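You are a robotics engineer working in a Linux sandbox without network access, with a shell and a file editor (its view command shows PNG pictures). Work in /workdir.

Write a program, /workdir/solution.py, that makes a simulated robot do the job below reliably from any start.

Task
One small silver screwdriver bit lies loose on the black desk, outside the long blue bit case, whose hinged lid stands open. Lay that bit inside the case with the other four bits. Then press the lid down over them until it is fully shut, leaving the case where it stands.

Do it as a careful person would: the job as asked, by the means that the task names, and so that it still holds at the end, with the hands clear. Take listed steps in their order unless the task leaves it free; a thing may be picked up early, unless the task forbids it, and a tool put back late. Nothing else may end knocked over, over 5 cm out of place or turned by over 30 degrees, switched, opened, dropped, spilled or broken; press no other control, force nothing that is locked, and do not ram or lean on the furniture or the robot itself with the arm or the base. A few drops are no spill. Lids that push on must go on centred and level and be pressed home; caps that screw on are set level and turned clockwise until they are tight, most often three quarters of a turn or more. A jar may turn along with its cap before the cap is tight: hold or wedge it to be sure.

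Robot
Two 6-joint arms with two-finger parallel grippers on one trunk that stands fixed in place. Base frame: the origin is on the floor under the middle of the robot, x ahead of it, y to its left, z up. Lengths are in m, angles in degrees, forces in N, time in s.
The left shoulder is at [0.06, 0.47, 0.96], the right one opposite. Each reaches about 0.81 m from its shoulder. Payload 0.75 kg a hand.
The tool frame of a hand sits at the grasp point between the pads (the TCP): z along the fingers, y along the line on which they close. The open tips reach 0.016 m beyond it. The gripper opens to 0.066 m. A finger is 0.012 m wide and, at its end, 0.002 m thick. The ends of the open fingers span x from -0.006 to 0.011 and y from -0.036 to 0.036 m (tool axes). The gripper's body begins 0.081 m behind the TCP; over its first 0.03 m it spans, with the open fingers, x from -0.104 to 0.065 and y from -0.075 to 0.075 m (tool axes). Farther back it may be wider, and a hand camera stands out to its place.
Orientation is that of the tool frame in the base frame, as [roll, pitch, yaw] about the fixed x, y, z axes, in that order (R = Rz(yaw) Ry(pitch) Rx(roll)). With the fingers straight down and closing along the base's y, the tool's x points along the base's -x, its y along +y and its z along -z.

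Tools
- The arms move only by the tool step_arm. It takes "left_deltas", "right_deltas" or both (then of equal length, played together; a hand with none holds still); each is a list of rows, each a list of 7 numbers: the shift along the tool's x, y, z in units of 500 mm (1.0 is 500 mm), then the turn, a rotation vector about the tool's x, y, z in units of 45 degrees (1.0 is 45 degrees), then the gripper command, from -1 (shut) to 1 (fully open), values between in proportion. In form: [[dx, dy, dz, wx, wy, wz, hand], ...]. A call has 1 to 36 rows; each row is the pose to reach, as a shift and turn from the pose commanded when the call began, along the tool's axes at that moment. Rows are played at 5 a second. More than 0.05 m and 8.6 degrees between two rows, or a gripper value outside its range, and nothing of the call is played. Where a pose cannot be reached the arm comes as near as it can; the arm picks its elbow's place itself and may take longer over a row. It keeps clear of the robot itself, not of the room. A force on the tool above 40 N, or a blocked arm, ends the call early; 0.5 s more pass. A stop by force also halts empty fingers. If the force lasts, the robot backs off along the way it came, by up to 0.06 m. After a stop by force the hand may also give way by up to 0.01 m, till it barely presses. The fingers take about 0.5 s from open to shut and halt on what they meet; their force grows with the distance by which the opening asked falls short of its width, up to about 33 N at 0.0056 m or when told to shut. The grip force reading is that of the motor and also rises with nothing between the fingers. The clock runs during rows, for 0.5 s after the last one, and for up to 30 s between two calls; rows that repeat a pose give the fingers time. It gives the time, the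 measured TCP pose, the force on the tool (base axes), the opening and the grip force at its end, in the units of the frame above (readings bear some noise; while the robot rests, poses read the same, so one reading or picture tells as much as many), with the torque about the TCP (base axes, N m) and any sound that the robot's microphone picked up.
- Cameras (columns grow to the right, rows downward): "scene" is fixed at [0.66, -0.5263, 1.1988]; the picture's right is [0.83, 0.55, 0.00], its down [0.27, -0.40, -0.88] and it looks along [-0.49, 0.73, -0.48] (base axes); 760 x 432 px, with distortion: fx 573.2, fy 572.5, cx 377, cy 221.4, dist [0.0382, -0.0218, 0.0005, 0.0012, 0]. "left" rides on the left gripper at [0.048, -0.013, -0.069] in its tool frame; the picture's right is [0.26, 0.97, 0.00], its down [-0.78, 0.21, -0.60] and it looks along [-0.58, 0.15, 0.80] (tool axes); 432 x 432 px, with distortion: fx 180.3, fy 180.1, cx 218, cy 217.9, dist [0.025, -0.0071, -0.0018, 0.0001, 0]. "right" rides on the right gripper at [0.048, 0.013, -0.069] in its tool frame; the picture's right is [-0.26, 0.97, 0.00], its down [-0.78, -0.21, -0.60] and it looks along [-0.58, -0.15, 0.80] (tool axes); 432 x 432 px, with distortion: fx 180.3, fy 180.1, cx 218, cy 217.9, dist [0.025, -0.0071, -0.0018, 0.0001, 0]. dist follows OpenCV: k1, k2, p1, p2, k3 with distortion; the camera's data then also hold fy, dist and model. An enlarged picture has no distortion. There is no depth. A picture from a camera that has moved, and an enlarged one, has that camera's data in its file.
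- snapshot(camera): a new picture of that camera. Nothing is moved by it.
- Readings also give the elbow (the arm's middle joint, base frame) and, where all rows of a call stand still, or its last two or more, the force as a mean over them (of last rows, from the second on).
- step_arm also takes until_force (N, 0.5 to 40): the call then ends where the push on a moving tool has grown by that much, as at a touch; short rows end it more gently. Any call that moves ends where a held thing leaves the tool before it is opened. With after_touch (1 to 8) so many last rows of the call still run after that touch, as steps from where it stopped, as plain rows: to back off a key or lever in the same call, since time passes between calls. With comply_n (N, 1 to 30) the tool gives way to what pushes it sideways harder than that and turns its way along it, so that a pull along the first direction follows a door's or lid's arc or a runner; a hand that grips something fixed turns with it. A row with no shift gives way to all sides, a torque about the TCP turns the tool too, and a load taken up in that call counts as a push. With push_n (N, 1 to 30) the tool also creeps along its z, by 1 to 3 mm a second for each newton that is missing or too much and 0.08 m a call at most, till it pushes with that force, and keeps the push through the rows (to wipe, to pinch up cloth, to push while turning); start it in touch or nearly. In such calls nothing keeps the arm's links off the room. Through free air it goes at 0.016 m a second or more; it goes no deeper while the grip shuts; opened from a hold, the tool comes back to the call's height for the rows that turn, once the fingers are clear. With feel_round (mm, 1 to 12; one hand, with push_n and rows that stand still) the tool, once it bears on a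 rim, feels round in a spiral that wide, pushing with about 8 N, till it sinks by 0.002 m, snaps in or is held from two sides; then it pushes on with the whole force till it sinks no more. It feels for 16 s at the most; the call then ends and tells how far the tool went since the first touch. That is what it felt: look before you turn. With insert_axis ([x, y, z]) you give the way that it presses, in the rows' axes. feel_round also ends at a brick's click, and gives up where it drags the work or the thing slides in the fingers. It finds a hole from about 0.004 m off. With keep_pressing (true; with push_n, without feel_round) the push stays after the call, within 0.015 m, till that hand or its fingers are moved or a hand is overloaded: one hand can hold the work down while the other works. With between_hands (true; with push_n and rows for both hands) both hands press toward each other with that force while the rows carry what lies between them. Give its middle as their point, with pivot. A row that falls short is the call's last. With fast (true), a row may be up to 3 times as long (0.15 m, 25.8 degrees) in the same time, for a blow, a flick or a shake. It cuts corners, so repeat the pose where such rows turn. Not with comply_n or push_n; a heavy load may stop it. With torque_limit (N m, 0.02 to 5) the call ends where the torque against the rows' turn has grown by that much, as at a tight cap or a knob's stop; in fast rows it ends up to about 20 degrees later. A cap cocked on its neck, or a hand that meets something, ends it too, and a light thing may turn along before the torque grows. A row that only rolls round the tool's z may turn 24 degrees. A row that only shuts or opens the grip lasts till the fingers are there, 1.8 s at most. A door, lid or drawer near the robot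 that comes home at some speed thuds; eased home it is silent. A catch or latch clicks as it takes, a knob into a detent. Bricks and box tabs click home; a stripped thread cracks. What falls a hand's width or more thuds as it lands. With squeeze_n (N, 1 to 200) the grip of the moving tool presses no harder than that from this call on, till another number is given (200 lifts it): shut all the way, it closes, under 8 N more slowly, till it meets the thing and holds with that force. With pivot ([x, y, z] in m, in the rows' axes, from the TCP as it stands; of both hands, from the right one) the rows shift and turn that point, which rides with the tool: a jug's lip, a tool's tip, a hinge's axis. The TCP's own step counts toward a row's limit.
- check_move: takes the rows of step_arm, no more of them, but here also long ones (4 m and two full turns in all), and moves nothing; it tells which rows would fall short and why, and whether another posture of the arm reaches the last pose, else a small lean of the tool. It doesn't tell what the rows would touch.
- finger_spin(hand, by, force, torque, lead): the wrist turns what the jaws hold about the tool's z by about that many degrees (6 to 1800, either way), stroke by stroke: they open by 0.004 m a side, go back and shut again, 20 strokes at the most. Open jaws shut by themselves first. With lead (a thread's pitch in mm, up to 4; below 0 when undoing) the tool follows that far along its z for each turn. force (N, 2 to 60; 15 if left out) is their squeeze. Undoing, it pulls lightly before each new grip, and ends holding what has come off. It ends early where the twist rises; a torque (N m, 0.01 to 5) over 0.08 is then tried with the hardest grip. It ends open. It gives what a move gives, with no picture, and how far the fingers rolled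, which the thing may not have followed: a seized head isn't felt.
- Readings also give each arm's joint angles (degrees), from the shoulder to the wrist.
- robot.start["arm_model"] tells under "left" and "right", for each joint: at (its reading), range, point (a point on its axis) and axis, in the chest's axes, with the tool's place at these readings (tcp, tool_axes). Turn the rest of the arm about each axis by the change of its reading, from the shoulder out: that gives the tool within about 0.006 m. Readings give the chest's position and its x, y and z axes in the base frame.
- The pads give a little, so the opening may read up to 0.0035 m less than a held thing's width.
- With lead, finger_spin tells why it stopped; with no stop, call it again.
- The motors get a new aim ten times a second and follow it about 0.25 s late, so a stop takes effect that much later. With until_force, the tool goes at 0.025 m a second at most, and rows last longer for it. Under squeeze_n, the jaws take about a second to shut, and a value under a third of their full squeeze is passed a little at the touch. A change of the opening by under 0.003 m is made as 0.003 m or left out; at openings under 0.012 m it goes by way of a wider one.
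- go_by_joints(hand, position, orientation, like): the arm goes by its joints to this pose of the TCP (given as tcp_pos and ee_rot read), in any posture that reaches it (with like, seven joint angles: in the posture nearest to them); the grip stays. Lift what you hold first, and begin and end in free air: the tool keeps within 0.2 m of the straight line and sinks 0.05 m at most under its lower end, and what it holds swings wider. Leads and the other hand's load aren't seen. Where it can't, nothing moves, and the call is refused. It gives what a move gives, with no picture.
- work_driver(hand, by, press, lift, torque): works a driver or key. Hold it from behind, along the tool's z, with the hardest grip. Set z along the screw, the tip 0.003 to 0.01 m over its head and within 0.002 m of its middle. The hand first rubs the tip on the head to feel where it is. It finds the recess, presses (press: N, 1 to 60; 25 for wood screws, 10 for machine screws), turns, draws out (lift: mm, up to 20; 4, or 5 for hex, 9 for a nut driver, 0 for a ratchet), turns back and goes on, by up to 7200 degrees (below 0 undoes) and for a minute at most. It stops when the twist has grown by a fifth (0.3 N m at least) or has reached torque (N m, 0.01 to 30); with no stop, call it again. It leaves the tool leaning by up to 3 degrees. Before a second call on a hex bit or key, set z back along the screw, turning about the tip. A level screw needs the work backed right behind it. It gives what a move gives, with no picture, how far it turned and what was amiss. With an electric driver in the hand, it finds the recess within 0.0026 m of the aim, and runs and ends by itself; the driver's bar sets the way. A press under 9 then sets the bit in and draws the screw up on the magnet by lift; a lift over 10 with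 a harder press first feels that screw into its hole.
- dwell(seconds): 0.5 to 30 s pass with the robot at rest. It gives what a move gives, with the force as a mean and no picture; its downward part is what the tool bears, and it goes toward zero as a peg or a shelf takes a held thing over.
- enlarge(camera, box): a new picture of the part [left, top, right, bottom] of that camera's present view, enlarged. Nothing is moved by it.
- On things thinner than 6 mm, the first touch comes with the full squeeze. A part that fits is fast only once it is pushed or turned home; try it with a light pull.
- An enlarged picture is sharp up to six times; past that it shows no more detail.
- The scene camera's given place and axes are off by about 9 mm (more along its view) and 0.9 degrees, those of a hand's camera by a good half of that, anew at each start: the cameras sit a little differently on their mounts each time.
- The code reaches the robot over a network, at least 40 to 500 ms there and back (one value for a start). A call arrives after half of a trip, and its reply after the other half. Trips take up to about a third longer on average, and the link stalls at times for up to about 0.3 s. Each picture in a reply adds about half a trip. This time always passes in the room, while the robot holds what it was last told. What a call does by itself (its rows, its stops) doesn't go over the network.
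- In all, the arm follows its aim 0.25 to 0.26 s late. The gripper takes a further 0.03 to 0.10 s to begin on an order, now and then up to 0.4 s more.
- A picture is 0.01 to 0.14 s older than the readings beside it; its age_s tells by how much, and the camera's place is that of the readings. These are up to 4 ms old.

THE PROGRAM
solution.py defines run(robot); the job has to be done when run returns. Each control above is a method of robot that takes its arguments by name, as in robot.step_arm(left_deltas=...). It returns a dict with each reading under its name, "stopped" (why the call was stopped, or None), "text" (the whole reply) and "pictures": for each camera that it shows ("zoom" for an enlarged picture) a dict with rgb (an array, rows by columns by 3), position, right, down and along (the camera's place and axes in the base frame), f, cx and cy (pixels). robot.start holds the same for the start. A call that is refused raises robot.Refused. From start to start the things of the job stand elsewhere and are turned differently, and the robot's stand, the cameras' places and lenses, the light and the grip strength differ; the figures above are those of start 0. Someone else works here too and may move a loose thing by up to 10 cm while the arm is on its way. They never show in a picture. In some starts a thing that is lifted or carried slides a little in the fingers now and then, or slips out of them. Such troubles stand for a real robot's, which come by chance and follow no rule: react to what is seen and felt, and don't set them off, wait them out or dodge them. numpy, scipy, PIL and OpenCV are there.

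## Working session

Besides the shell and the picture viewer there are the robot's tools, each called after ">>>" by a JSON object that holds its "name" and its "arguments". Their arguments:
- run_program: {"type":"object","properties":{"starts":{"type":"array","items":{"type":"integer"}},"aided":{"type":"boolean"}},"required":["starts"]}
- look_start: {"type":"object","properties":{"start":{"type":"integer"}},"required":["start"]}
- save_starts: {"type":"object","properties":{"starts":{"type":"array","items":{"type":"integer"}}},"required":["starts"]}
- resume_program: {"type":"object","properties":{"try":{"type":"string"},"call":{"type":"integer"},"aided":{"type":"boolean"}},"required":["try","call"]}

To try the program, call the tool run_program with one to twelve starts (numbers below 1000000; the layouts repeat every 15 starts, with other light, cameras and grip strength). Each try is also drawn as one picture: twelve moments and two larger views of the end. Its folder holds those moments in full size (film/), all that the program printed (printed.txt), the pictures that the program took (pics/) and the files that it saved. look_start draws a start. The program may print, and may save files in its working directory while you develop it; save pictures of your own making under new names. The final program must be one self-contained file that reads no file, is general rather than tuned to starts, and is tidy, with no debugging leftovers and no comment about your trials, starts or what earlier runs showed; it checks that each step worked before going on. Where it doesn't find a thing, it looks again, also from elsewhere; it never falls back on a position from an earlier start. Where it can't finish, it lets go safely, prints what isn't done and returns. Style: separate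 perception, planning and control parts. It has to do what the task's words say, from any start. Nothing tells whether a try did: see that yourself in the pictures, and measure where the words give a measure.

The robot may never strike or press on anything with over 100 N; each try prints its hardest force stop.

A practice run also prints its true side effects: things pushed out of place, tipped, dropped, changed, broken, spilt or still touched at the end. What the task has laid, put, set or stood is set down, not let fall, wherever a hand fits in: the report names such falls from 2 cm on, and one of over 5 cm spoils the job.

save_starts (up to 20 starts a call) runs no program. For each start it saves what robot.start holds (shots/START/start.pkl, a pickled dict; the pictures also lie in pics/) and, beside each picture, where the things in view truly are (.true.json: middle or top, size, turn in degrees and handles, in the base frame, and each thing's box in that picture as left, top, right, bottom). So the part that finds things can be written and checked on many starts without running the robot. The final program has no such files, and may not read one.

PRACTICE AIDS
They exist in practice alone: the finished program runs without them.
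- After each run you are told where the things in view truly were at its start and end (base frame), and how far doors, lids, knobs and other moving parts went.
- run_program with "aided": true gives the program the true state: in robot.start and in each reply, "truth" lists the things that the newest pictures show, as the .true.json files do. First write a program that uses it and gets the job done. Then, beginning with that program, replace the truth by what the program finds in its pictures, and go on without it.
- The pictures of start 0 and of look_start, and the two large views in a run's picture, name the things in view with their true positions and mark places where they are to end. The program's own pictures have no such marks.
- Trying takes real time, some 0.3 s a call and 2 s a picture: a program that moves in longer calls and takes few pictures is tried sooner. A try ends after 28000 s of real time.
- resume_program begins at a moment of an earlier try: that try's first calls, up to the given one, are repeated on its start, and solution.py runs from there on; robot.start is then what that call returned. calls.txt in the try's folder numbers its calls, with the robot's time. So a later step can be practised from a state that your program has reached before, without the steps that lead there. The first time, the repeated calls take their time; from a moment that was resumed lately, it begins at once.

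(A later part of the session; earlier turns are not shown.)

```bash
cd /workdir && wc -l src/*.py && cat src/p0_head.py src/p3_plan.py
```

```text
  250 src/p0_head.py
  352 src/p1_see.py
  143 src/p2_bit.py
  206 src/p3_plan.py
  226 src/p4_arm.py
  364 src/p5_job.py
 1541 total
"""Lay the loose screwdriver bit into the blue bit case and press the lid shut.

The file has four parts: geometry, perception, planning and control.  Lengths are in
metres and angles in radians.  The case, whose shape is known, also serves as the target
on which each arm's joint readings and hand camera are calibrated while it works.
"""
import itertools
from dataclasses import dataclass, replace

import cv2
import numpy as np
from scipy import ndimage
from scipy.spatial.transform import Rotation

# ======================================================================================
# Geometry
# ======================================================================================

UP = np.array([0.0, 0.0, 1.0])
FLAT = np.array([1.0, 1.0, 0.0])
DEG = np.pi / 180

DESK_HEIGHT = 0.74                      # first guess; pictures and touch refine it
DESK_MIDDLE = np.array([0.43, -0.07, 0.0])  # of the stretch of desk that the arms can work on
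DESK_HALF = (0.23, 0.31)
TRAY = np.array([0.051, 0.190, 0.0115])  # outside: across, along, up
LID = np.array([0.052, 0.192, 0.0043])
HINGE = np.array([-0.0245, 0.0, 0.011])
OPEN_LID = 95 * DEG                     # first guess
WALL = 0.003                            # thickness of the tray's walls and floor

OTHER_BITS = 4
SHANK = 0.0170                          # length of a bit's hexagonal part
POINT = 0.0085                          # length of its tapered part
BIT_HEIGHT = 0.0063

TIP = np.array([0.0025, 0.0, 0.016])    # middle of the fingers' ends, in the tool frame
FULL_GAP = 0.066

CORNERS = np.array(list(itertools.product((0.0, 1.0), repeat=3)))


def rot(vector):
    return Rotation.from_rotvec(vector).as_matrix()


def rotvec(matrix):
    return Rotation.from_matrix(matrix).as_rotvec()


def unit(vector):
    return vector / np.linalg.norm(vector, axis=-1, keepdims=True)


def heading(yaw):
    return np.stack([np.cos(yaw), np.sin(yaw), np.zeros_like(yaw)], -1)


def bearing(vector):
    return np.arctan2(vector[..., 1], vector[..., 0])


def wrap(angle):
    return (angle + np.pi) % (2 * np.pi) - np.pi


def attitude(yaw, lean):
    """Tool axes for fingers down and the tool's x towards yaw, then leant over.

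    lean is a level vector towards where the wrist goes, as long as the angle.
    """
    x = heading(yaw)
    down = np.broadcast_to(-UP, x.shape)
    return rot(np.cross(UP, lean)) @ np.stack([x, np.cross(down, x), down], -1)


def yaw_and_lean(axes):
    """The inverse of attitude."""
    turn = np.cross(UP, -axes[:, 2])
    sine = np.linalg.norm(turn)
    turn = turn * np.arcsin(min(sine, 1.0)) / max(sine, 1e-9)
    return bearing(rot(-turn) @ axes[:, 0]), np.cross(turn, UP)


def combinations(*choices):
    return [values.ravel() for values in np.meshgrid(*choices, indexing="ij")]


def finger_points(gap, levels):
    """Points on the four edges of each wedge-shaped finger: (finger, level, 4, 3)."""
    return np.array([[[TIP + [across * (0.0055 + 0.35 * up), side * (gap / 2 + thick), -up]
                       for across in (-1, 1) for thick in (0, 0.002 + 0.49 * up)]
                      for up in levels] for side in (-1, 1)])


@dataclass(frozen=True)
class Pose:
    """One pose of a hand, or many: the fingertips' place, and yaw and lean as in attitude."""
    tip: np.ndarray
    yaw: np.ndarray
    lean: np.ndarray

    @classmethod
    def tilted(cls, tip, yaw, pitch, roll):
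        """Poses that lean along the tool's x by pitch and across it by roll."""
        lean = pitch[:, None] * heading(yaw) + roll[:, None] * heading(yaw + np.pi / 2)
        return cls(tip + 0 * lean, yaw, lean)

    @classmethod
    def joined(cls, parts):
        return cls(np.vstack([part.tip for part in parts]), np.hstack([part.yaw for part in parts]),
                   np.vstack([part.lean for part in parts]))

    def __getitem__(self, index):
        return Pose(self.tip[index], self.yaw[index], self.lean[index])

    @property
    def axes(self):
        return attitude(self.yaw, self.lean)

    @property
    def pitch(self):
        return (self.lean * heading(self.yaw)).sum(-1)

    def moved(self, shift):
        return replace(self, tip=self.tip + shift)

    def at_height(self, z):
        return replace(self, tip=self.tip * FLAT + UP * z)

    def carry(self, points):
        """Where these points of the tool frame lie in each pose."""
        return self.tip[..., None, :] + (points - TIP) @ np.swapaxes(self.axes, -1, -2)


@dataclass(frozen=True)
class Case:
    """Own frame: x from the hinge to the front, y along the case, z up from the desk."""
    centre: np.ndarray
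    yaw: float
    lid: float

    @property
    def axes(self):
        return rot(UP * self.yaw)

    @property
    def desk(self):
        return self.centre[2]

    def world(self, points):
        return np.asarray(points) @ self.axes.T + self.centre

    def local(self, points):
        return (points - self.centre) @ self.axes

    @property
    def lid_axes(self):
        return self.axes @ rot([0, -self.lid, 0])

    def blocks(self):
        """Tray and lid, each as (first corner, axes, size)."""
        return [(self.world(-TRAY * FLAT / 2), self.axes, TRAY),
                (self.world(HINGE - [0, LID[1] / 2, 0]), self.lid_axes, LID)]

    def corners(self):
        return np.array([start + CORNERS * size @ axes.T for start, axes, size in self.blocks()])

    def distances(self, points):
        """From the points to the tray and to the lid; negative inside."""
        beyond = np.array([abs((points - start) @ axes - size / 2) - size / 2
                           for start, axes, size in self.blocks()])
        return np.linalg.norm(np.maximum(beyond, 0), axis=-1) + np.minimum(beyond.max(-1), 0)


@dataclass(frozen=True)
class Bit:
    """centre is the middle of the shank; yaw runs from there to the point.

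    sure tells, from 0 to 1, how clearly the point was told from the butt.
    """
    centre: np.ndarray
    yaw: float
    sure: float = 0.0

    def agrees(self, other):
        """Whether two sightings may well be of the same bit at rest."""
        return (np.linalg.norm((self.centre - other.centre) * FLAT) < 0.014
                and abs(np.cos(self.yaw - other.yaw)) > 0.85)


class Kinematics:
    """One arm's chain of joints, from the robot's own model of it."""

    def __init__(self, start, side):
        model = start["arm_model"][side]
        chest, turn = np.array(start["chest position"]), np.array(start["chest axes"]).T
        self.joints = [i for i, axis in enumerate(model["axis"]) if np.any(axis)]
        self.home = DEG * np.array(model["at"])[self.joints]
        self.limits = DEG * np.array(model["range"])[self.joints]
        self.points = np.array(model["point"])[self.joints] @ turn.T + chest
        self.axes = unit(np.array(model["axis"])[self.joints] @ turn.T)
        self.tcp = turn @ model["tcp"] + chest
        self.tool = rot(rotvec(turn @ np.array(model["tool_axes"]).T))
        self.shoulder = self.points[1]

    def forward(self, angles):
        """TCP, tool axes and Jacobian."""
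        turn, shift, axes, points = np.eye(3), np.zeros(3), [], []
        steps = rot(self.axes * (angles - self.home)[:, None])
        for axis, point, step in zip(self.axes, self.points, steps):
            axes.append(turn @ axis)
            points.append(turn @ point + shift)
            shift = shift + turn @ (point - step @ point)
            turn = turn @ step
        tcp = turn @ self.tcp + shift
        jacobian = np.vstack([np.cross(axes, tcp - np.array(points)).T, np.transpose(axes)])
        return tcp, turn @ self.tool, jacobian

    def inverse(self, tcp, axes, near):
        angles = near.copy()
        for _ in range(40):
            at, turned, jacobian = self.forward(angles)
            miss = np.r_[tcp - at, rotvec(axes @ turned.T)]
            if np.abs(miss).max() < 1e-5:
                break
            step = jacobian.T @ np.linalg.solve(jacobian @ jacobian.T + 1e-5 * np.eye(6), miss)
            angles += step * min(1.0, 0.3 / np.abs(step).max())
        return angles

    def spare_reach(self, poses):
        """Angle by which the upper arm could still sink in these poses; negative: too far."""
        elbow, wrist = self.points[2], self.points[4]
        upper, fore = np.linalg.norm(elbow - self.shoulder), np.linalg.norm(wrist - elbow)
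        hand = np.linalg.norm(self.tcp - wrist)
        span = poses.carry(-hand * UP[None])[..., 0, :] - self.shoulder
        far = np.linalg.norm(span, axis=-1)
        cosine = (upper ** 2 + far ** 2 - fore ** 2) / (2 * upper * far)
        bend = np.arccos(np.minimum(cosine, 1.0)) - np.maximum(cosine - 1, 0)
        lowest = np.arcsin((elbow - self.shoulder)[2] / upper) - (self.limits[1, 1] - self.home[1])
        return bend + np.minimum(np.arcsin(span[..., 2] / far), 0) - lowest

    def homeward(self, tip):
        return bearing(self.shoulder - tip)

    def twist(self, poses):
        """About the angle of the last joint: none where the tool's x faces the shoulder."""
        return wrap(poses.yaw - self.homeward(poses.tip))




# ======================================================================================
# Planning
# ======================================================================================

SAFE = 0.09         # fingertips this high above the desk clear the open lid
LOW = 0.028         # at this height they carry a bit clear of the tray
RELEASE_GAP = 0.014
HOPELESS = 40       # a plan that costs more than this is not carried out
ROOM = np.array([[0.19, -0.31], [0.75, 0.25]])  # where the hand may be, in x and y
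SEARCH_AREA = np.array([[0.3, -0.26], [0.56, 0.14]])  # where the camera may be aimed

BODY = np.vstack([level_grid(np.array(centre), half, 0.012).reshape(-1, 3) for centre, half in (
    ([0.0, 0.0, -0.081], (0.024, 0.072)),       # the bar that the fingers run on
    ([0.05, 0.0, -0.066], (0.012, 0.024)),      # the cameras on either side of it
    ([-0.08, 0.0, -0.083], (0.024, 0.024)))])


def excess(value, good, bad):
    """A cost that sets in where the value passes good and reaches 1 at bad."""
    return np.maximum((value - good) / (bad - good), 0) ** 2


def free_spots(contents):
    """Three places along the tray's widest gap, and how far each is from the next thing."""
    end = TRAY[1] / 2 - WALL
    taken = np.sort(np.concatenate([[-end, end]] + [cells[:, 1] for cells in contents]))
    widest = np.diff(taken).argmax()
    low, high = taken[widest:widest + 2]
    aside = np.array([-0.009, 0, 0.009])
    return (low + high) / 2 + aside, (high - low) / 2 - abs(aside)


@dataclass(frozen=True)
class Grasp:
    """Pose and gap of the open hand, and the bit that it is to take."""
    pose: Pose
    gap: float
    bit: Bit


class Planner:
    """Chooses one arm's poses by their cost; each plan comes as (cost, plan)."""
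    LID_RADIUS = 0.039

    def __init__(self, kinematics, camera):
        self.kinematics, self.camera = kinematics, camera

    def between(self, start, end, shares):
        """Poses on the straight way, turning the way round that the last joint allows."""
        twist, homeward = self.kinematics.twist, self.kinematics.homeward
        turn = twist(end) - twist(start) + wrap(homeward(end.tip) - homeward(start.tip))
        return Pose(start.tip + np.outer(shares, end.tip - start.tip), start.yaw + shares * turn,
                    start.lean + np.outer(shares, end.lean - start.lean))

    def within_reach(self, pose):
        """The pose, leant towards the shoulder as far as the arm's length calls for."""
        extra = DEG * np.arange(0, 45.0)
        leans = pose.lean + np.outer(extra, heading(self.kinematics.homeward(pose.tip)))
        poses = Pose(pose.tip + 0 * leans, pose.yaw + 0 * extra, leans)
        return poses[np.argmax(np.minimum(self.kinematics.spare_reach(poses), 8 * DEG))]

    def _strain(self, poses, desk):
        """What poses cost the arm itself and in nearness to the furniture."""
        body, twist = poses.carry(BODY), abs(self.kinematics.twist(poses))
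        outside = np.maximum(ROOM[0] - body[..., :2], body[..., :2] - ROOM[1]).max((-1, -2))
        return (4 * excess(self.kinematics.spare_reach(poses), 9 * DEG, 5 * DEG)
                + 10 * excess(twist, 135 * DEG, 155 * DEG) + 0.1 * twist ** 2
                + excess(np.linalg.norm(poses.lean, axis=-1), 0, 28 * DEG)
                + 3 * excess(body[..., 2].min(-1) - desk, 0.06, 0.045)
                + 3 * excess(outside, 0, 0.03))

    @staticmethod
    def _crowding(poses, gap, case, in_tray=False, lifts=(0,)):
        """What poses cost in nearness to the case, at the worst of these heights above them."""
        fingers = poses.carry(finger_points(gap, np.arange(0, 0.064, 0.005)).reshape(-1, 3))
        body, first = poses.carry(BODY), int(in_tray)
        return np.max([4 * excess(case.distances(fingers + UP * lift)[first:].min((0, -1)), 0.008, 0.003)
                       + 4 * excess(case.distances(body + UP * lift).min((0, -1)), 0.02, 0.01)
                       for lift in lifts], 0)

    def view(self, target, distance, yaw, ahead=8 * DEG, lean=0 * UP):
        """A pose, turned about as wished, whose camera sees the target above the fingers."""
        turn, extra = combinations(DEG * np.arange(-60, 61, 10), DEG * np.arange(0, 46, 3))
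        leans = lean + np.outer(extra, heading(self.kinematics.homeward(target)))
        sight = self.camera + distance * np.array([-np.sin(ahead), 0, np.cos(ahead)])
        tips = target - attitude(yaw + turn, leans) @ (sight - TIP)
        tips[:, 2] = np.maximum(tips[:, 2], target[2] + SAFE)
        poses = Pose(tips, yaw + turn, leans)
        cost = self._strain(poses, target[2]) + (turn / (15 * DEG)) ** 2
        return cost.min(), poses[cost.argmin()]

    def pick(self, case, bit, contents, desk_map, viewed=None):
        """The grasp that suits the bit's place and the yaw that it was viewed in.

        Unless the tray's contents are None, it suits the bit's place among them too.
        """
        plans = []
        pitch, roll = combinations(DEG * np.arange(-35, 36, 5), DEG * np.arange(-20, 21, 5))
        for yaw in (bit.yaw, bit.yaw + np.pi):
            poses = Pose.tilted(bit.centre * FLAT + UP * case.desk, yaw + 0 * pitch, pitch, roll)
            common = self._strain(poses, case.desk) + excess(abs(roll), 0, 12 * DEG)
            if contents is not None:
                onward, ends = self.places(case, contents, bit, yaw)
                common += (onward + self._change(poses[:, None], ends)).min(1)
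            if viewed is not None:
                common += 2 * (np.cos(yaw - viewed) < 0)
            for gap in (0.028, 0.016):
                flanks = poses.carry(finger_points(gap, [0.02, 0.04]).reshape(-1, 3))
                cost = (common + excess(gap, 0.028, 0.02) + 3 * desk_map.clutter(flanks).mean(-1)
                        + self._crowding(poses, gap, case, lifts=(0, 0.02, 0.04)))
                plans.append((cost.min(), Grasp(poses[cost.argmin()], gap, bit)))
        return min(plans, key=lambda plan: plan[0])

    def place(self, case, contents, grasp):
        """The pose in which the held bit rests on the tray's floor."""
        cost, poses = self.places(case, contents, grasp.bit, grasp.pose.yaw)
        cost = cost + self._change(grasp.pose, poses)
        return cost.min(), poses[cost.argmin()]

    def _change(self, picks, places):
        """What it costs to tip the bit out of level and to turn it."""
        return (excess(abs(places.pitch - picks.pitch), 0, 12 * DEG)
                + 0.15 * abs(self.kinematics.twist(places) - self.kinematics.twist(picks)))

    def places(self, case, contents, bit, grasp_yaw):
        """Costs and poses for laying down the bit after a grasp with this yaw."""
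        spots, room = free_spots(contents)
        spot, forward, turn, pitch, roll = combinations(
            range(3), [0, 0.002, 0.004], DEG * np.arange(0, 360, 30),
            DEG * np.arange(-36, 37, 6), DEG * np.arange(-30, 31, 6))
        middle = case.world(np.column_stack([forward, spots[spot], WALL + 0 * turn]))
        overhang = bit.sure * np.cos(bit.yaw - grasp_yaw) * POINT / 2
        yaw = case.yaw + turn
        poses = Pose.tilted(middle - overhang * heading(yaw), yaw, pitch, roll)
        fingers = case.local(poses.carry(finger_points(RELEASE_GAP, [0.008]).reshape(-1, 3)))
        half = SHANK / 2 + POINT - abs(overhang)
        width = np.maximum(abs(fingers[..., 0]).max(-1), forward + half * abs(np.cos(turn)))
        cost = (self._strain(poses, case.desk) + 4 * excess(TRAY[0] / 2 - WALL - width, 0.009, 0.004)
                + excess(abs(roll), 0, 25 * DEG) + 1.5 * np.sin(turn) ** 2
                + excess(room[spot], 0.03, 0.02))
        best = np.argsort(cost)[:1500]
        crowding = self._crowding(poses[best], RELEASE_GAP, case, in_tray=True, lifts=(0, 0.02))
        return cost[best] + crowding, poses[best]

    def stopover(self, case, grasp, desk_map, other):
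        """The pose in which to lay the held bit on the bare desk for the other planner's arm."""
        tips = level_grid(DESK_MIDDLE + UP * case.desk, DESK_HALF, 0.015).reshape(-1, 3)
        turns = self.kinematics.homeward(tips) - self.kinematics.homeward(grasp.pose.tip)
        poses = Pose(tips, grasp.pose.yaw + turns, rot(np.outer(turns, UP)) @ grasp.pose.lean)
        upright = Pose(tips, other.kinematics.homeward(tips), 0 * tips)
        around = tips[:, None] + 0.02 * heading(DEG * np.arange(0, 360, 45))
        cost = (self._strain(poses, case.desk) + other._strain(upright, case.desk)
                + self._crowding(poses, RELEASE_GAP, case, lifts=(0, 0.02))
                + 4 * excess(case.distances(tips).min(0), 0.045, 0.03)
                + 40 * desk_map.clutter(around).max(1)
                + 4 * np.linalg.norm(tips - grasp.pose.tip, axis=1))
        return cost.min(), poses[cost.argmin()]

    def route(self, case, start, end, desk_map):
        """Poses that take a held bit to above its place: low if possible, else over the lid."""
        start, end = (pose.at_height(case.desk + LOW) for pose in (start, end))
        behind, inside = case.local(start.tip)[0], case.local(end.tip)[0]
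        detours = [[]] + [[case.world([x, side * (LID[1] / 2 + wide), LOW]) for x in corners]
                          for side in (-1, 1) for wide in (0.035, 0.05)
                          for corners in ([inside + 0.005], [max(behind, -0.06), inside + 0.005])]
        routes = [[start.at_height(case.desk + SAFE), end.at_height(case.desk + SAFE)]]
        for tips in detours:
            lengths = np.cumsum(np.linalg.norm(np.diff([start.tip, *tips, end.tip], axis=0), axis=1))
            for shares in (lengths[:-1] / max(lengths[-1], 1e-6), np.ones(len(tips))):
                turned = self.between(start, end, shares)
                routes.append([self.within_reach(replace(turned[i], tip=tip)) for i, tip in enumerate(tips)])
        costs = []
        for poses in routes:
            path = Pose.joined([self.between(a, b, np.linspace(0, 1, 25))
                                for a, b in zip([start] + poses, poses + [end])])
            crowding = self._crowding(path, BIT_HEIGHT, case, in_tray=True)
            costs.append((self._strain(path, case.desk) + crowding).max()
                         + 6 * desk_map.clutter(path.tip).max()
                         + 4 * np.linalg.norm(np.diff(path.tip, axis=0), axis=1).sum()
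                         + 6 * excess(path.tip[:, 2].max() - case.desk, LOW, SAFE))
        return min(costs), routes[int(np.argmin(costs))] + [end]

    def lid_push(self, case):
        """Poses in which the shut fingers take the lid from behind and lead it down."""
        plans, lids = [], np.linspace(max(case.lid, 9 * DEG), 9 * DEG, 9)
        for along, turn in itertools.product((0, -0.035, 0.035), DEG * np.arange(0, 360, 45)):
            poses = [self._on_lid(replace(case, lid=lid), along, case.yaw + turn, spare)
                     for lid, spare in [(lids[0], 0.016)] + [(lid, 0) for lid in lids]]
            cost = (self._strain(Pose.joined(poses), case.desk).max()
                    + excess(abs(along), 0, 0.035) + 1.5 * np.sin(turn) ** 2)
            plans.append((cost, poses))
        return min(plans, key=lambda plan: plan[0])

    def _on_lid(self, case, along, yaw, spare):
        """The pose in which the hand is spare away from the lid's outer face."""
        radial, _, normal = case.lid_axes.T
        contact = case.world(HINGE + [0, along, 0]) + self.LID_RADIUS * radial + LID[2] * normal
        fingers = finger_points(0, np.arange(0, 0.064, 0.002)).reshape(-1, 3)
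        pose = Pose(contact, yaw, 0 * UP)
        for _ in range(3):
            points = pose.carry(fingers) - pose.tip
            depth = (points @ normal)[points @ radial < LID[0] - self.LID_RADIUS].min()
            pose = self.within_reach(Pose(contact + (spare - depth) * normal, yaw, 0 * UP))
        return pose
```

```bash
cd /workdir && cat src/p4_arm.py src/p5_job.py
```

```text
# ======================================================================================
# Control
# ======================================================================================

class Setback(Exception):
    """A step has not worked; the job may take it up again."""


class Arm:
    """Moves one arm in its calibrated frame, making up for its joints' sag and friction."""
    # How far each joint rests from its aim after turning one way, and after the other.
    LAG = DEG * np.array([[0.13, -0.13], [2.7, 0.35], [0.8, 0.2], [0.3, -0.3], [0.35, -0.3], [0.3, -0.25]])
    STILL = DEG * np.array([0.06, 0.08, 0.12, 0.2, 0.2, 0.3])
    ROWS_PER_SECOND, ROWS_PER_CALL = 5, 36

    def __init__(self, robot, side):
        self.robot, self.side = robot, side
        self.outward = 1 if side == "left" else -1
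        self.kinematics = Kinematics(robot.start, side)
        self._read(robot.start)
        self.tracker = Tracker(self.kinematics, *self.kinematics.forward(self.angles)[:2],
                               Picture(robot.start["pictures"][side]))
        self.planner = Planner(self.kinematics, self.tracker.mount_shift)
        self.lag, self.aim, self.opening = self.LAG.copy(), None, FULL_GAP
        self.load = np.zeros((0, 3))    # the underside of what is held, in the tool frame

    @property
    def pose(self):
        tcp, axes, _ = self.kinematics.forward(self.angles + self.tracker.offsets)
        return Pose(tcp + axes @ TIP, *yaw_and_lean(axes))

    @property
    def height(self):
        return self.pose.tip[2] - self.tracker.case.desk

    @property
    def lowest_point(self):
        """Of the fingers' ends and their load, in the tool frame."""
        points = np.vstack([finger_points(self.gap, [0]).reshape(-1, 3), self.load])
        return points[self.pose.carry(points)[:, 2].argmin()]

    @property
    def clearance(self):
        """How high the lowest point is above the desk."""
        return self.pose.carry(self.lowest_point[None])[0, 2] - self.tracker.case.desk

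    @property
    def holds_bit(self):
        return self.opening == 0 and 0.0025 < self.gap < 0.009

    def _read(self, reply):
        axes = Rotation.from_euler("xyz", reply[f"{self.side}_ee_rot"], degrees=True).as_matrix()
        near = DEG * np.array(reply[f"{self.side}_joint angles"])[self.kinematics.joints]
        self.angles = self.kinematics.inverse(np.array(reply[f"{self.side}_tcp_pos"]), axes, near)
        self.gap, self.reply = reply[f"{self.side}_finger_gap"], reply

    def _take_hold(self):
        """Command the pose that keeps the arm where it is, so that the aim is known."""
        self.aim = self.angles - self.lag.mean(1)
        tcp, axes, _ = self.kinematics.forward(self.aim)
        try:
            self._read(self.robot.go_by_joints(
                hand=self.side, position=tcp.tolist(), like=self.reply[f"{self.side}_joint angles"],
                orientation=Rotation.from_matrix(axes).as_euler("xyz", degrees=True).tolist()))
        except self.robot.Refused:
            pass

    def _send(self, aims):
        """Play these joint aims as rows, with rows in between where a step is too long."""
        forward, rows = self.kinematics.forward, []
        for last, aim in zip([self.aim] + aims, aims):
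            (a, a_axes, _), (b, b_axes, _) = forward(last), forward(aim)
            count = 1 + int(max(np.linalg.norm(b - a) / 0.04, np.linalg.norm(rotvec(a_axes.T @ b_axes)) / 0.13))
            rows.extend(np.linspace(last, aim, count + 1)[1:])
        for first in range(0, len(rows), self.ROWS_PER_CALL):
            part = rows[first:first + self.ROWS_PER_CALL]
            origin, frame, _ = forward(self.aim)
            deltas = [[*(tcp - origin) @ frame / 0.5, *rotvec(frame.T @ axes) / (45 * DEG),
                       2 * self.opening / FULL_GAP - 1] for tcp, axes, _ in map(forward, part)]
            self.aim = None
            self._read(self.robot.step_arm(**{f"{self.side}_deltas": np.array(deltas).tolist()}))
            if self.reply["stopped"]:
                raise Setback(f"the arm was stopped: {self.reply['stopped']}")
            if "out of reach" in self.reply["text"]:
                raise Setback("a pose was out of reach")
            self.aim = part[-1]

    def _follow(self, path, free):
        """Each joint is aimed past its goal by its lag, which is learnt anew in free air."""
        if self.aim is None:
            self._take_hold()
        offsets, goal, anchor = self.tracker.offsets, self.angles, self.angles.copy()
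        lag, way, aims = self.angles - self.aim, np.full(6, -1), []
        for tip, axes in zip(path.tip, path.axes):
            goal = self.kinematics.inverse(tip - axes @ TIP, axes, goal + offsets) - offsets
            moves = abs(goal - anchor) > self.STILL
            way[moves] = (goal > anchor)[moves]
            lag[moves], anchor[moves] = self.lag[moves, way[moves]], goal[moves]
            aims.append(goal - lag)
        self._send(aims)
        if free:
            moved = way >= 0
            self.lag[moved, way[moved]] += 0.6 * np.clip(self.angles - goal, -DEG, DEG)[moved]

    def move(self, *poses, speed=0.12, free=True):
        """Go through the poses on straight lines, easing in and out of each."""
        legs = []
        for start, end in zip((self.pose,) + poses, poses):
            whole = self.planner.between(start, end, np.arange(2.0))
            turn = np.hypot(np.ptp(whole.yaw), np.linalg.norm(end.lean - start.lean))
            seconds = max(np.linalg.norm(end.tip - start.tip) / speed, turn / 0.45)
            steps = np.linspace(0, np.pi, int(seconds * self.ROWS_PER_SECOND) + 3)[1:]
            legs.append(self.planner.between(start, end, (1 - np.cos(steps)) / 2))
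        self._follow(Pose.joined(legs), free)

    def settle(self, pose):
        """Go slowly to the pose, and correct until the fingertips are right above its place."""
        for _ in range(4):
            self.move(pose, speed=0.05)
            if np.linalg.norm((self.pose.tip - pose.tip) * FLAT) < 0.0018:
                return

    def rise(self, height):
        if self.height < height - 0.01:
            self.move(self.pose.at_height(self.tracker.case.desk + height), speed=0.06)

    def travel(self, pose):
        """Go to a pose at or above the safe height, by way of that height."""
        self.rise(SAFE)
        self.move(pose)

    def touch_down(self, depth, overrun=0.007):
        """Sink in small steps until something bears the hand and the aim overruns it this far.

        A pressing arm pushes outwards too, which is made up for by aiming homewards.
        """
        step, start = 0.003, self.pose
        homeward, heights = heading(self.kinematics.homeward(start.tip)), [start.tip[2]] * 2
        for level in start.tip[2] - np.arange(step, depth + overrun, step):
            inward = 0.5 * max(heights[-1] - level - 1.5 * step, 0) * homeward
            self._follow(Pose.joined([start.at_height(level).moved(inward)] * 2), False)
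            heights.append(self.pose.tip[2])
            if heights[-3] - heights[-1] < 0.5 * step and heights[-1] - level > overrun:
                return
        raise Setback("the fingers met nothing to rest on")

    def relax(self):
        """Stop pressing, and stay."""
        self._send([self.angles - self.lag.mean(1)] * 2)

    def set_gap(self, gap):
        if gap != self.opening:
            if self.aim is None:
                self._take_hold()
            self.opening, self.load = gap, self.load[:0]
            self._send([self.aim] * 3)

    def grip(self):
        """Shut the fingers, which rest on the desk; True if they hold the bit's shank."""
        angles, point = self.angles, self.lowest_point
        self.relax()
        self.set_gap(0)
        if not 0.0045 < self.gap < 0.009:
            return False
        self.tracker.touch(angles, point, 0.0)
        pose = self.pose
        ends = np.outer([-1, 1], 0.6 * SHANK * heading(pose.yaw)) - UP * self.height
        self.load = TIP + ends @ pose.axes
        return True

    def release(self):
        """Open a little where the hand rests, leaving room for the lower finger to do so."""
        sinks = abs(self.pose.axes[2, 1]) * (RELEASE_GAP - self.gap) / 2
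        self.move(self.pose.moved(UP * (0.0015 + sinks)), free=False)
        self.set_gap(RELEASE_GAP)

    def withdraw(self):
        """Lift the hand clear without taking anything along, and open it for a free view."""
        self.set_gap(max(self.opening, RELEASE_GAP))
        self.rise(SAFE)
        self.set_gap(FULL_GAP)

    def snapshot(self):
        return self._adopted(self.robot.snapshot(camera=self.side)["pictures"][self.side])

    def close_up(self, picture, point, radius):
        """An enlarged part of the present view, of which picture is a snapshot."""
        half = int(np.clip(1.3 * radius * picture.focal[0] / np.linalg.norm(point - picture.eye), 36, 200))
        middle = np.clip(picture.project(point), half, picture.size - half).astype(int)
        box = np.r_[middle - half, middle + half].tolist()
        return self._adopted(self.robot.enlarge(camera=self.side, box=box)["pictures"]["zoom"])

    def _adopted(self, data):
        picture = Picture(data)
        self.tracker.adopt(picture, self.angles, self.gap)
        return picture

    def feel(self, shift):
        """Make a step so short that the arm only leans on what blocks it; then undo it."""
        start = self.pose
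        self.move(start.moved(shift), speed=0.05, free=False)
        blocked = np.linalg.norm(self.pose.tip - start.tip - shift) > 0.4 * np.linalg.norm(shift)
        if blocked:
            self.move(start, speed=0.05, free=False)
        return not blocked

    def come_in(self):
        """Move towards the middle, feeling the way past what stands at the desk's sides."""
        ways = 0.025 * np.array([[0, -self.outward, 0], [-1, 0, 0.3], [0, 0, 1]])
        for steps in itertools.count():
            pose = self.pose
            if self.outward * pose.tip[1] < 0.34:
                break
            if steps > 30 or not any(self.feel(way) for way in ways):
                raise Setback("the hand is hemmed in")
        if self.outward * pose.tip[1] > 0.16:
            inside = np.array([pose.tip[0], 0.15 * self.outward, pose.tip[2]])
            self.move(self.planner.within_reach(replace(pose, tip=inside)))

    def make_room(self):
        """Draw back from over the desk, out of the other arm's way."""
        if self.outward * self.pose.tip[1] < 0.3:
            self.rise(2 * SAFE)
            self.move(Pose(np.array([0.2, 0.32 * self.outward, 1.07]), np.pi, 0 * UP), speed=0.15)


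class Job:
    """The steps of the job, each checked by sight or by touch before the next."""
    SWITCH_COST = 3     # how much better the other arm must suit a step to take it over
    RELAY_COST = 10     # how much must be gained by passing the bit on by way of the desk

    def __init__(self, robot):
        self.robot = robot
        self.arms = [Arm(robot, side) for side in ("left", "right")]
        self.arm = None
        self.pictures = []      # by the working arm, since it last found the case
        self.contents = []      # what lay in the tray before the bit was fetched
        self.grasp = None       # the latest one that was tried
        self.last_seen = None   # where the loose bit was last seen or held
        self.misses = []        # where the fingers shut on no bit
        self.relay = False      # whether this arm only brings the bit within the other's reach
        self.fell_in = False    # whether the bit left the fingers above the tray
        self.laid = None        # where in the tray the bit was let go

    @property
    def case(self):
        return self.arm.tracker.case

    @property
    def other_arm(self):
        return next(arm for arm in self.arms if arm is not self.arm)

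    # ---- Looking at the case ---------------------------------------------------------

    def photograph(self, target, distance, twist=0.0):
        yaw = self.arm.kinematics.homeward(target) + twist
        self.arm.travel(self.arm.planner.view(target, distance, yaw)[1])
        return self.arm.snapshot()

    def observe(self, picture):
        """Take in a picture; True if the case shows in it, where it was or in a new place."""
        tracker = self.arm.tracker
        self.pictures.append(picture)
        seen = tracker.follow(picture) or tracker.search([picture])
        if not seen and tracker.misses(picture):
            self.lose_case()
        tracker.place(picture)
        return seen

    def lose_case(self):
        self.arm.tracker.known = False
        raise Setback("the case is no longer where it was")

    def case_stays(self):
        """Take a picture, which has to show the case; True if that has kept its place."""
        before = self.case
        if not self.observe(self.arm.snapshot()):
            self.lose_case()
        return np.linalg.norm(self.case.corners() - before.corners(), axis=-1).max() < 0.012

    def find_case(self, guess):
        """Look at the guess, then all over the desk; survey what is blue from three sides."""
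        tracker = self.arm.tracker
        tracker.known = False
        places = [np.array([x, y, self.case.desk]) for x in (0.38, 0.52) for y in (-0.16, 0, 0.12)]
        places = [guess] + sorted(places, key=lambda place: np.linalg.norm(place - guess))
        for twist, place in itertools.product((0, 30 * DEG), places):
            pictures = [self.photograph(place, 0.3, twist)]
            for spot in blue_spots(pictures[0], self.case.desk)[:1]:
                if np.linalg.norm(spot - place) > 0.07:
                    pictures = [self.photograph(spot, 0.3, twist)]
                pictures += [self.photograph(spot, 0.22, twist + turn) for turn in (60 * DEG, -60 * DEG)]
                if tracker.search(pictures):
                    self.pictures = pictures
                    return
        raise Setback("the case was not found")

    def regain_case(self):
        if not self.arm.tracker.known:
            self.find_case(self.case.centre)

    def take_up(self, arm, guess):
        """Give the work to this arm, and calibrate it on the case."""
        self.arm = arm
        arm.tracker.lose(guess)
        self.other_arm.make_room()
        arm.come_in()
        self.regain_case()

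    def hand_over(self, cost_for):
        """Give the work to the other arm if it suits the next step much better."""
        better = cost_for(self.other_arm) + self.SWITCH_COST < cost_for(self.arm)
        if better:
            self.take_up(self.other_arm, self.case.centre)
        return better

    def tray_views(self):
        """What lies in the tray, as seen from one side after another."""
        for distance, twist, forward in ((0.19, 0, 0), (0.22, 0.6, 0.15), (0.22, -0.6, 0.3), (0.28, 0, 0)):
            case = self.case
            facing = np.cos(case.yaw - self.arm.kinematics.homeward(case.centre)) > 0
            yaw = case.yaw + twist + (0 if facing else np.pi)
            lean = (forward + (0 if facing else 8 * DEG)) * heading(case.yaw)
            self.arm.travel(self.arm.planner.view(case.centre, distance, yaw, lean=lean)[1])
            self.case_stays()
            contents = tray_contents(self.pictures[-1], self.case)
            if contents is not None:
                yield contents

    def bit_is_in(self):
        """Whether the tray shows a new thing where the bit was let go, or twice in one place."""
        old = np.array([cells[:, 1].mean() for cells in self.contents])
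        expected = [] if self.laid is None else [self.laid[1]]
        for contents in itertools.islice(self.tray_views(), 3):
            places = [cells[:, 1].mean() for cells in contents]
            new = [place for place in places if np.all(abs(old - place) > 0.008)]
            if any(abs(place - other) < 0.012 for place in new for other in expected):
                return True
            if len(contents) > OTHER_BITS:
                expected += new
        return False

    # ---- Looking for the bit ---------------------------------------------------------

    def desk_map(self):
        for picture in self.pictures:
            self.arm.tracker.place(picture)
        bit_place = self.case.centre if self.last_seen is None else self.last_seen
        return DeskMap(self.pictures, self.case, bit_place)

    def plan_grasp(self, bit, viewed=None, arm=None):
        contents = None if self.relay else self.contents
        return (arm or self.arm).planner.pick(self.case, bit, contents, self.desk_map(), viewed)

    def needs_relay(self, bit):
        """Whether one arm suits the bit's place much better, and the other the tray."""
        case, desk_map, planners = self.case, self.desk_map(), [arm.planner for arm in self.arms]
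        direct, fetch = (min(planner.pick(case, bit, contents, desk_map)[0] for planner in planners)
                         for contents in (self.contents, None))
        lay = min(planner.places(case, self.contents, bit, bit.yaw)[0].min() for planner in planners)
        return fetch + lay + self.RELAY_COST < direct

    def desk_views(self):
        """Batches of pictures: those at hand, then of ever wider rings round the likeliest place."""
        centre = self.last_seen
        if centre is None:
            centre = self.case.centre
            yield self.pictures[-6:]
        for radius, count, twist in ((0, 1, 0), (0.12, 4, 0), (0.22, 6, 0), (0, 1, 1), (0.12, 4, -1)):
            for yaw in np.pi + np.arange(count) * 2 * np.pi / count:
                target = np.clip((centre + radius * heading(yaw))[:2], *SEARCH_AREA)
                self.observe(self.photograph(np.r_[target, self.case.desk], 0.24, twist))
                yield self.pictures[-1:]

    def find_bit(self):
        """The first bit-like thing in the desk's views that a close look confirms, or None."""
        doubts = list(self.misses)
        for pictures in self.desk_views():
            hints = []
            for picture in pictures:
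                self.arm.tracker.place(picture)
                hints += BitFinder.candidates(picture, self.case)
            for _, hint in sorted(hints, key=lambda hint: -hint[0])[:4]:
                if sum(np.linalg.norm((hint.centre - place) * FLAT) < 0.015 for place in doubts) < 2:
                    bit = self.inspect(hint)
                    if bit:
                        return bit
                    doubts += [hint.centre] * 2
        self.last_seen, self.misses = None, []
        return None

    def inspect(self, bit, yaw=None):
        """Look from close by, turned as for the grasp; the bit, once two sightings agree."""
        target, sightings = bit.centre * FLAT + UP * self.case.desk, [bit]
        yaw = self.plan_grasp(bit)[1].pose.yaw if yaw is None else yaw
        for turn, ahead in ((0, 16 * DEG), (30 * DEG, 2 * DEG), (-30 * DEG, -6 * DEG)):
            cost, pose = self.arm.planner.view(target, 0.18, yaw + turn, ahead)
            if cost > HOPELESS:
                continue
            self.arm.travel(pose)
            self.observe(self.arm.snapshot())
            close_up = self.arm.close_up(self.pictures[-1], target, 0.055)
            found = BitFinder.measure(close_up, self.case, target, 0.022)
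            if found:
                if any(found.agrees(other) for other in sightings):
                    self.last_seen = found.centre
                    return found
                sightings.append(found)
        return None

    def choose_grasp(self, bit, may_relay):
        """The arm for the bit, and a grasp in about the pose from which it was last measured."""
        if bit is None:
            raise Setback("no loose bit was found")
        self.relay = may_relay and self.needs_relay(bit)
        if self.hand_over(lambda arm: self.plan_grasp(bit, arm=arm)[0]):
            bit = self.inspect(bit)
        for _ in range(3):
            if bit is None:
                raise Setback("the bit is no longer where it was")
            cost, grasp = self.plan_grasp(bit, self.arm.pose.yaw)
            if cost > HOPELESS:
                raise Setback("the bit lies where the fingers cannot take it")
            if np.cos(grasp.pose.yaw - self.arm.pose.yaw) > 0.4:
                break
            bit = self.inspect(bit, grasp.pose.yaw)
        return grasp

    # ---- Acting ----------------------------------------------------------------------

    def pick_up(self, grasp):
        arm, self.grasp, self.laid, self.fell_in = self.arm, grasp, None, False
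        arm.travel(grasp.pose.at_height(self.case.desk + SAFE))
        arm.set_gap(grasp.gap)
        arm.settle(grasp.pose.moved(UP * 0.014))
        arm.touch_down(0.03)
        if abs(arm.pose.axes[2, 1]) * (grasp.gap - RELEASE_GAP) > 0.0015:
            arm.relax()
            arm.set_gap(RELEASE_GAP)
            arm.touch_down(0.015)
        if not arm.grip():
            self.misses.append(grasp.bit.centre)
            arm.set_gap(grasp.gap)
            raise Setback("the fingers did not close on the bit's shank")

    def check_hold(self):
        if not self.arm.holds_bit:
            raise Setback("the bit has slipped out of the fingers")

    def bring_above(self, pose):
        _, route = self.arm.planner.route(self.case, self.arm.pose, pose, self.desk_map())
        self.arm.move(*route, speed=0.07)
        self.check_hold()

    def carry(self):
        """Bring the held bit over a gap in the tray; the pose in which to set it down."""
        arm = self.arm
        arm.rise(LOW)
        self.check_hold()
        self.observe(arm.snapshot())
        for _ in range(3):
            cost, place = arm.planner.place(self.case, self.contents, self.grasp)
            if cost > HOPELESS:
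                raise Setback("the tray is out of reach")
            self.bring_above(place)
            if self.case_stays():
                return arm.planner.place(self.case, self.contents, self.grasp)[1]
        raise Setback("the case does not stay in one place")

    def set_down(self, place):
        """Lower the bit to the tray's floor, stepping aside if it meets the rim, and let it go."""
        arm = self.arm
        for shift in (0, 0.005, -0.005):
            arm.settle(place.moved(UP * 0.015 + shift * heading(self.case.yaw)))
            self.check_hold()
            arm.touch_down(0.024)
            arm.tracker.expect(self.case.lid)
            if arm.clearance < WALL + 0.0045:
                self.laid = self.case.local(arm.pose.tip)
                arm.release()
                return
            arm.rise(LOW)
        self.put_on_desk(self.grasp.pose)
        raise Setback("the bit does not come down to the tray's floor")

    def put_on_desk(self, pose):
        arm = self.arm
        arm.rise(LOW)
        self.check_hold()
        self.bring_above(pose)
        arm.touch_down(LOW + 0.015)
        arm.release()
        self.last_seen = arm.pose.tip

    def pass_on(self):
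        """Lay the held bit where the other arm reaches it well, and take it up anew."""
        cost, pose = self.arm.planner.stopover(self.case, self.grasp, self.desk_map(),
                                               self.other_arm.planner)
        if cost > HOPELESS:
            raise Setback("there is no free place within the reach of both arms")
        self.put_on_desk(pose)
        self.arm.withdraw()
        self.pick_up(self.choose_grasp(self.find_bit(), may_relay=False))

    def begin(self):
        spots = [spot for data in self.robot.start["pictures"].values()
                 for spot in blue_spots(Picture(data), DESK_HEIGHT)[:1]]
        guess = np.median(spots, axis=0) if spots else DESK_MIDDLE + UP * DESK_HEIGHT
        self.take_up(min(self.arms, key=lambda arm: np.linalg.norm(arm.kinematics.shoulder - guess)), guess)
        for contents in self.tray_views():
            self.contents = max(self.contents, contents, key=len)
            if len(contents) >= OTHER_BITS:
                break

    def stow_bit(self):
        if not self.arm.holds_bit:
            if len(self.arm.load):
                self.last_seen = self.arm.pose.tip
                self.fell_in = self.case.distances(self.arm.pose.at_height(self.case.desk).tip)[0] < 0.01
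            self.arm.withdraw()
            self.regain_case()
            if self.grasp and self.bit_is_in():
                return
            bit = self.find_bit()
            if bit is None and self.fell_in:
                print("The bit slipped above the tray and is not on the desk: it lies against another.")
                return
            self.pick_up(self.choose_grasp(bit, may_relay=True))
        self.regain_case()
        if self.relay:
            self.pass_on()
        self.set_down(self.carry())
        self.arm.withdraw()
        if not self.bit_is_in():
            raise Setback("the bit does not show in the tray")

    def shut_lid(self):
        self.arm.withdraw()
        self.regain_case()
        self.hand_over(lambda arm: arm.planner.lid_push(self.case)[0])
        arm = self.arm
        cost, poses = arm.planner.lid_push(self.case)
        if cost > HOPELESS:
            raise Setback("the lid is out of reach")
        arm.travel(poses[0].at_height(self.case.desk + SAFE))
        if not self.case_stays():
            raise Setback("the case does not stay in one place")
        poses = arm.planner.lid_push(self.case)[1]
        arm.set_gap(0)
        arm.settle(poses[0])
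        arm.tracker.expect(0.0)
        arm.move(*poses[1:], speed=0.03, free=False)
        arm.touch_down(0.02, overrun=0.013)
        ajar = arm.clearance - HINGE[2] - LID[2]
        arm.rise(SAFE)
        arm.set_gap(FULL_GAP)
        if not self.observe(self.photograph(self.case.centre, 0.2)):
            self.find_case(self.case.centre)
        if ajar > 0.004 or self.case.lid > 7 * DEG:
            raise Setback("the lid is not fully shut")

    def let_go(self):
        """Set down what the hand holds, and lift it clear."""
        if self.arm.holds_bit:
            self.put_on_desk(self.grasp.pose)
        self.arm.withdraw()

    def attempt(self, step, tries):
        """Run a step until it works; the last setback if it never does."""
        for _ in range(tries):
            try:
                return step()
            except (Setback, self.robot.Refused) as error:
                setback = error
        return setback


def run(robot):
    job = Job(robot)
    nothing = "the bit is not in the case and the lid is not shut"
    for step, tries, undone in ((job.begin, 3, nothing), (job.stow_bit, 9, nothing),
                                (job.shut_lid, 5, "the lid is not shut")):
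        setback = job.attempt(step, tries)
        if setback:
            job.attempt(job.let_go, 3)
            print(f"Not done: {undone} ({setback}).")
            return
    print("Done: the bit lies in the case and the lid is shut.")
```

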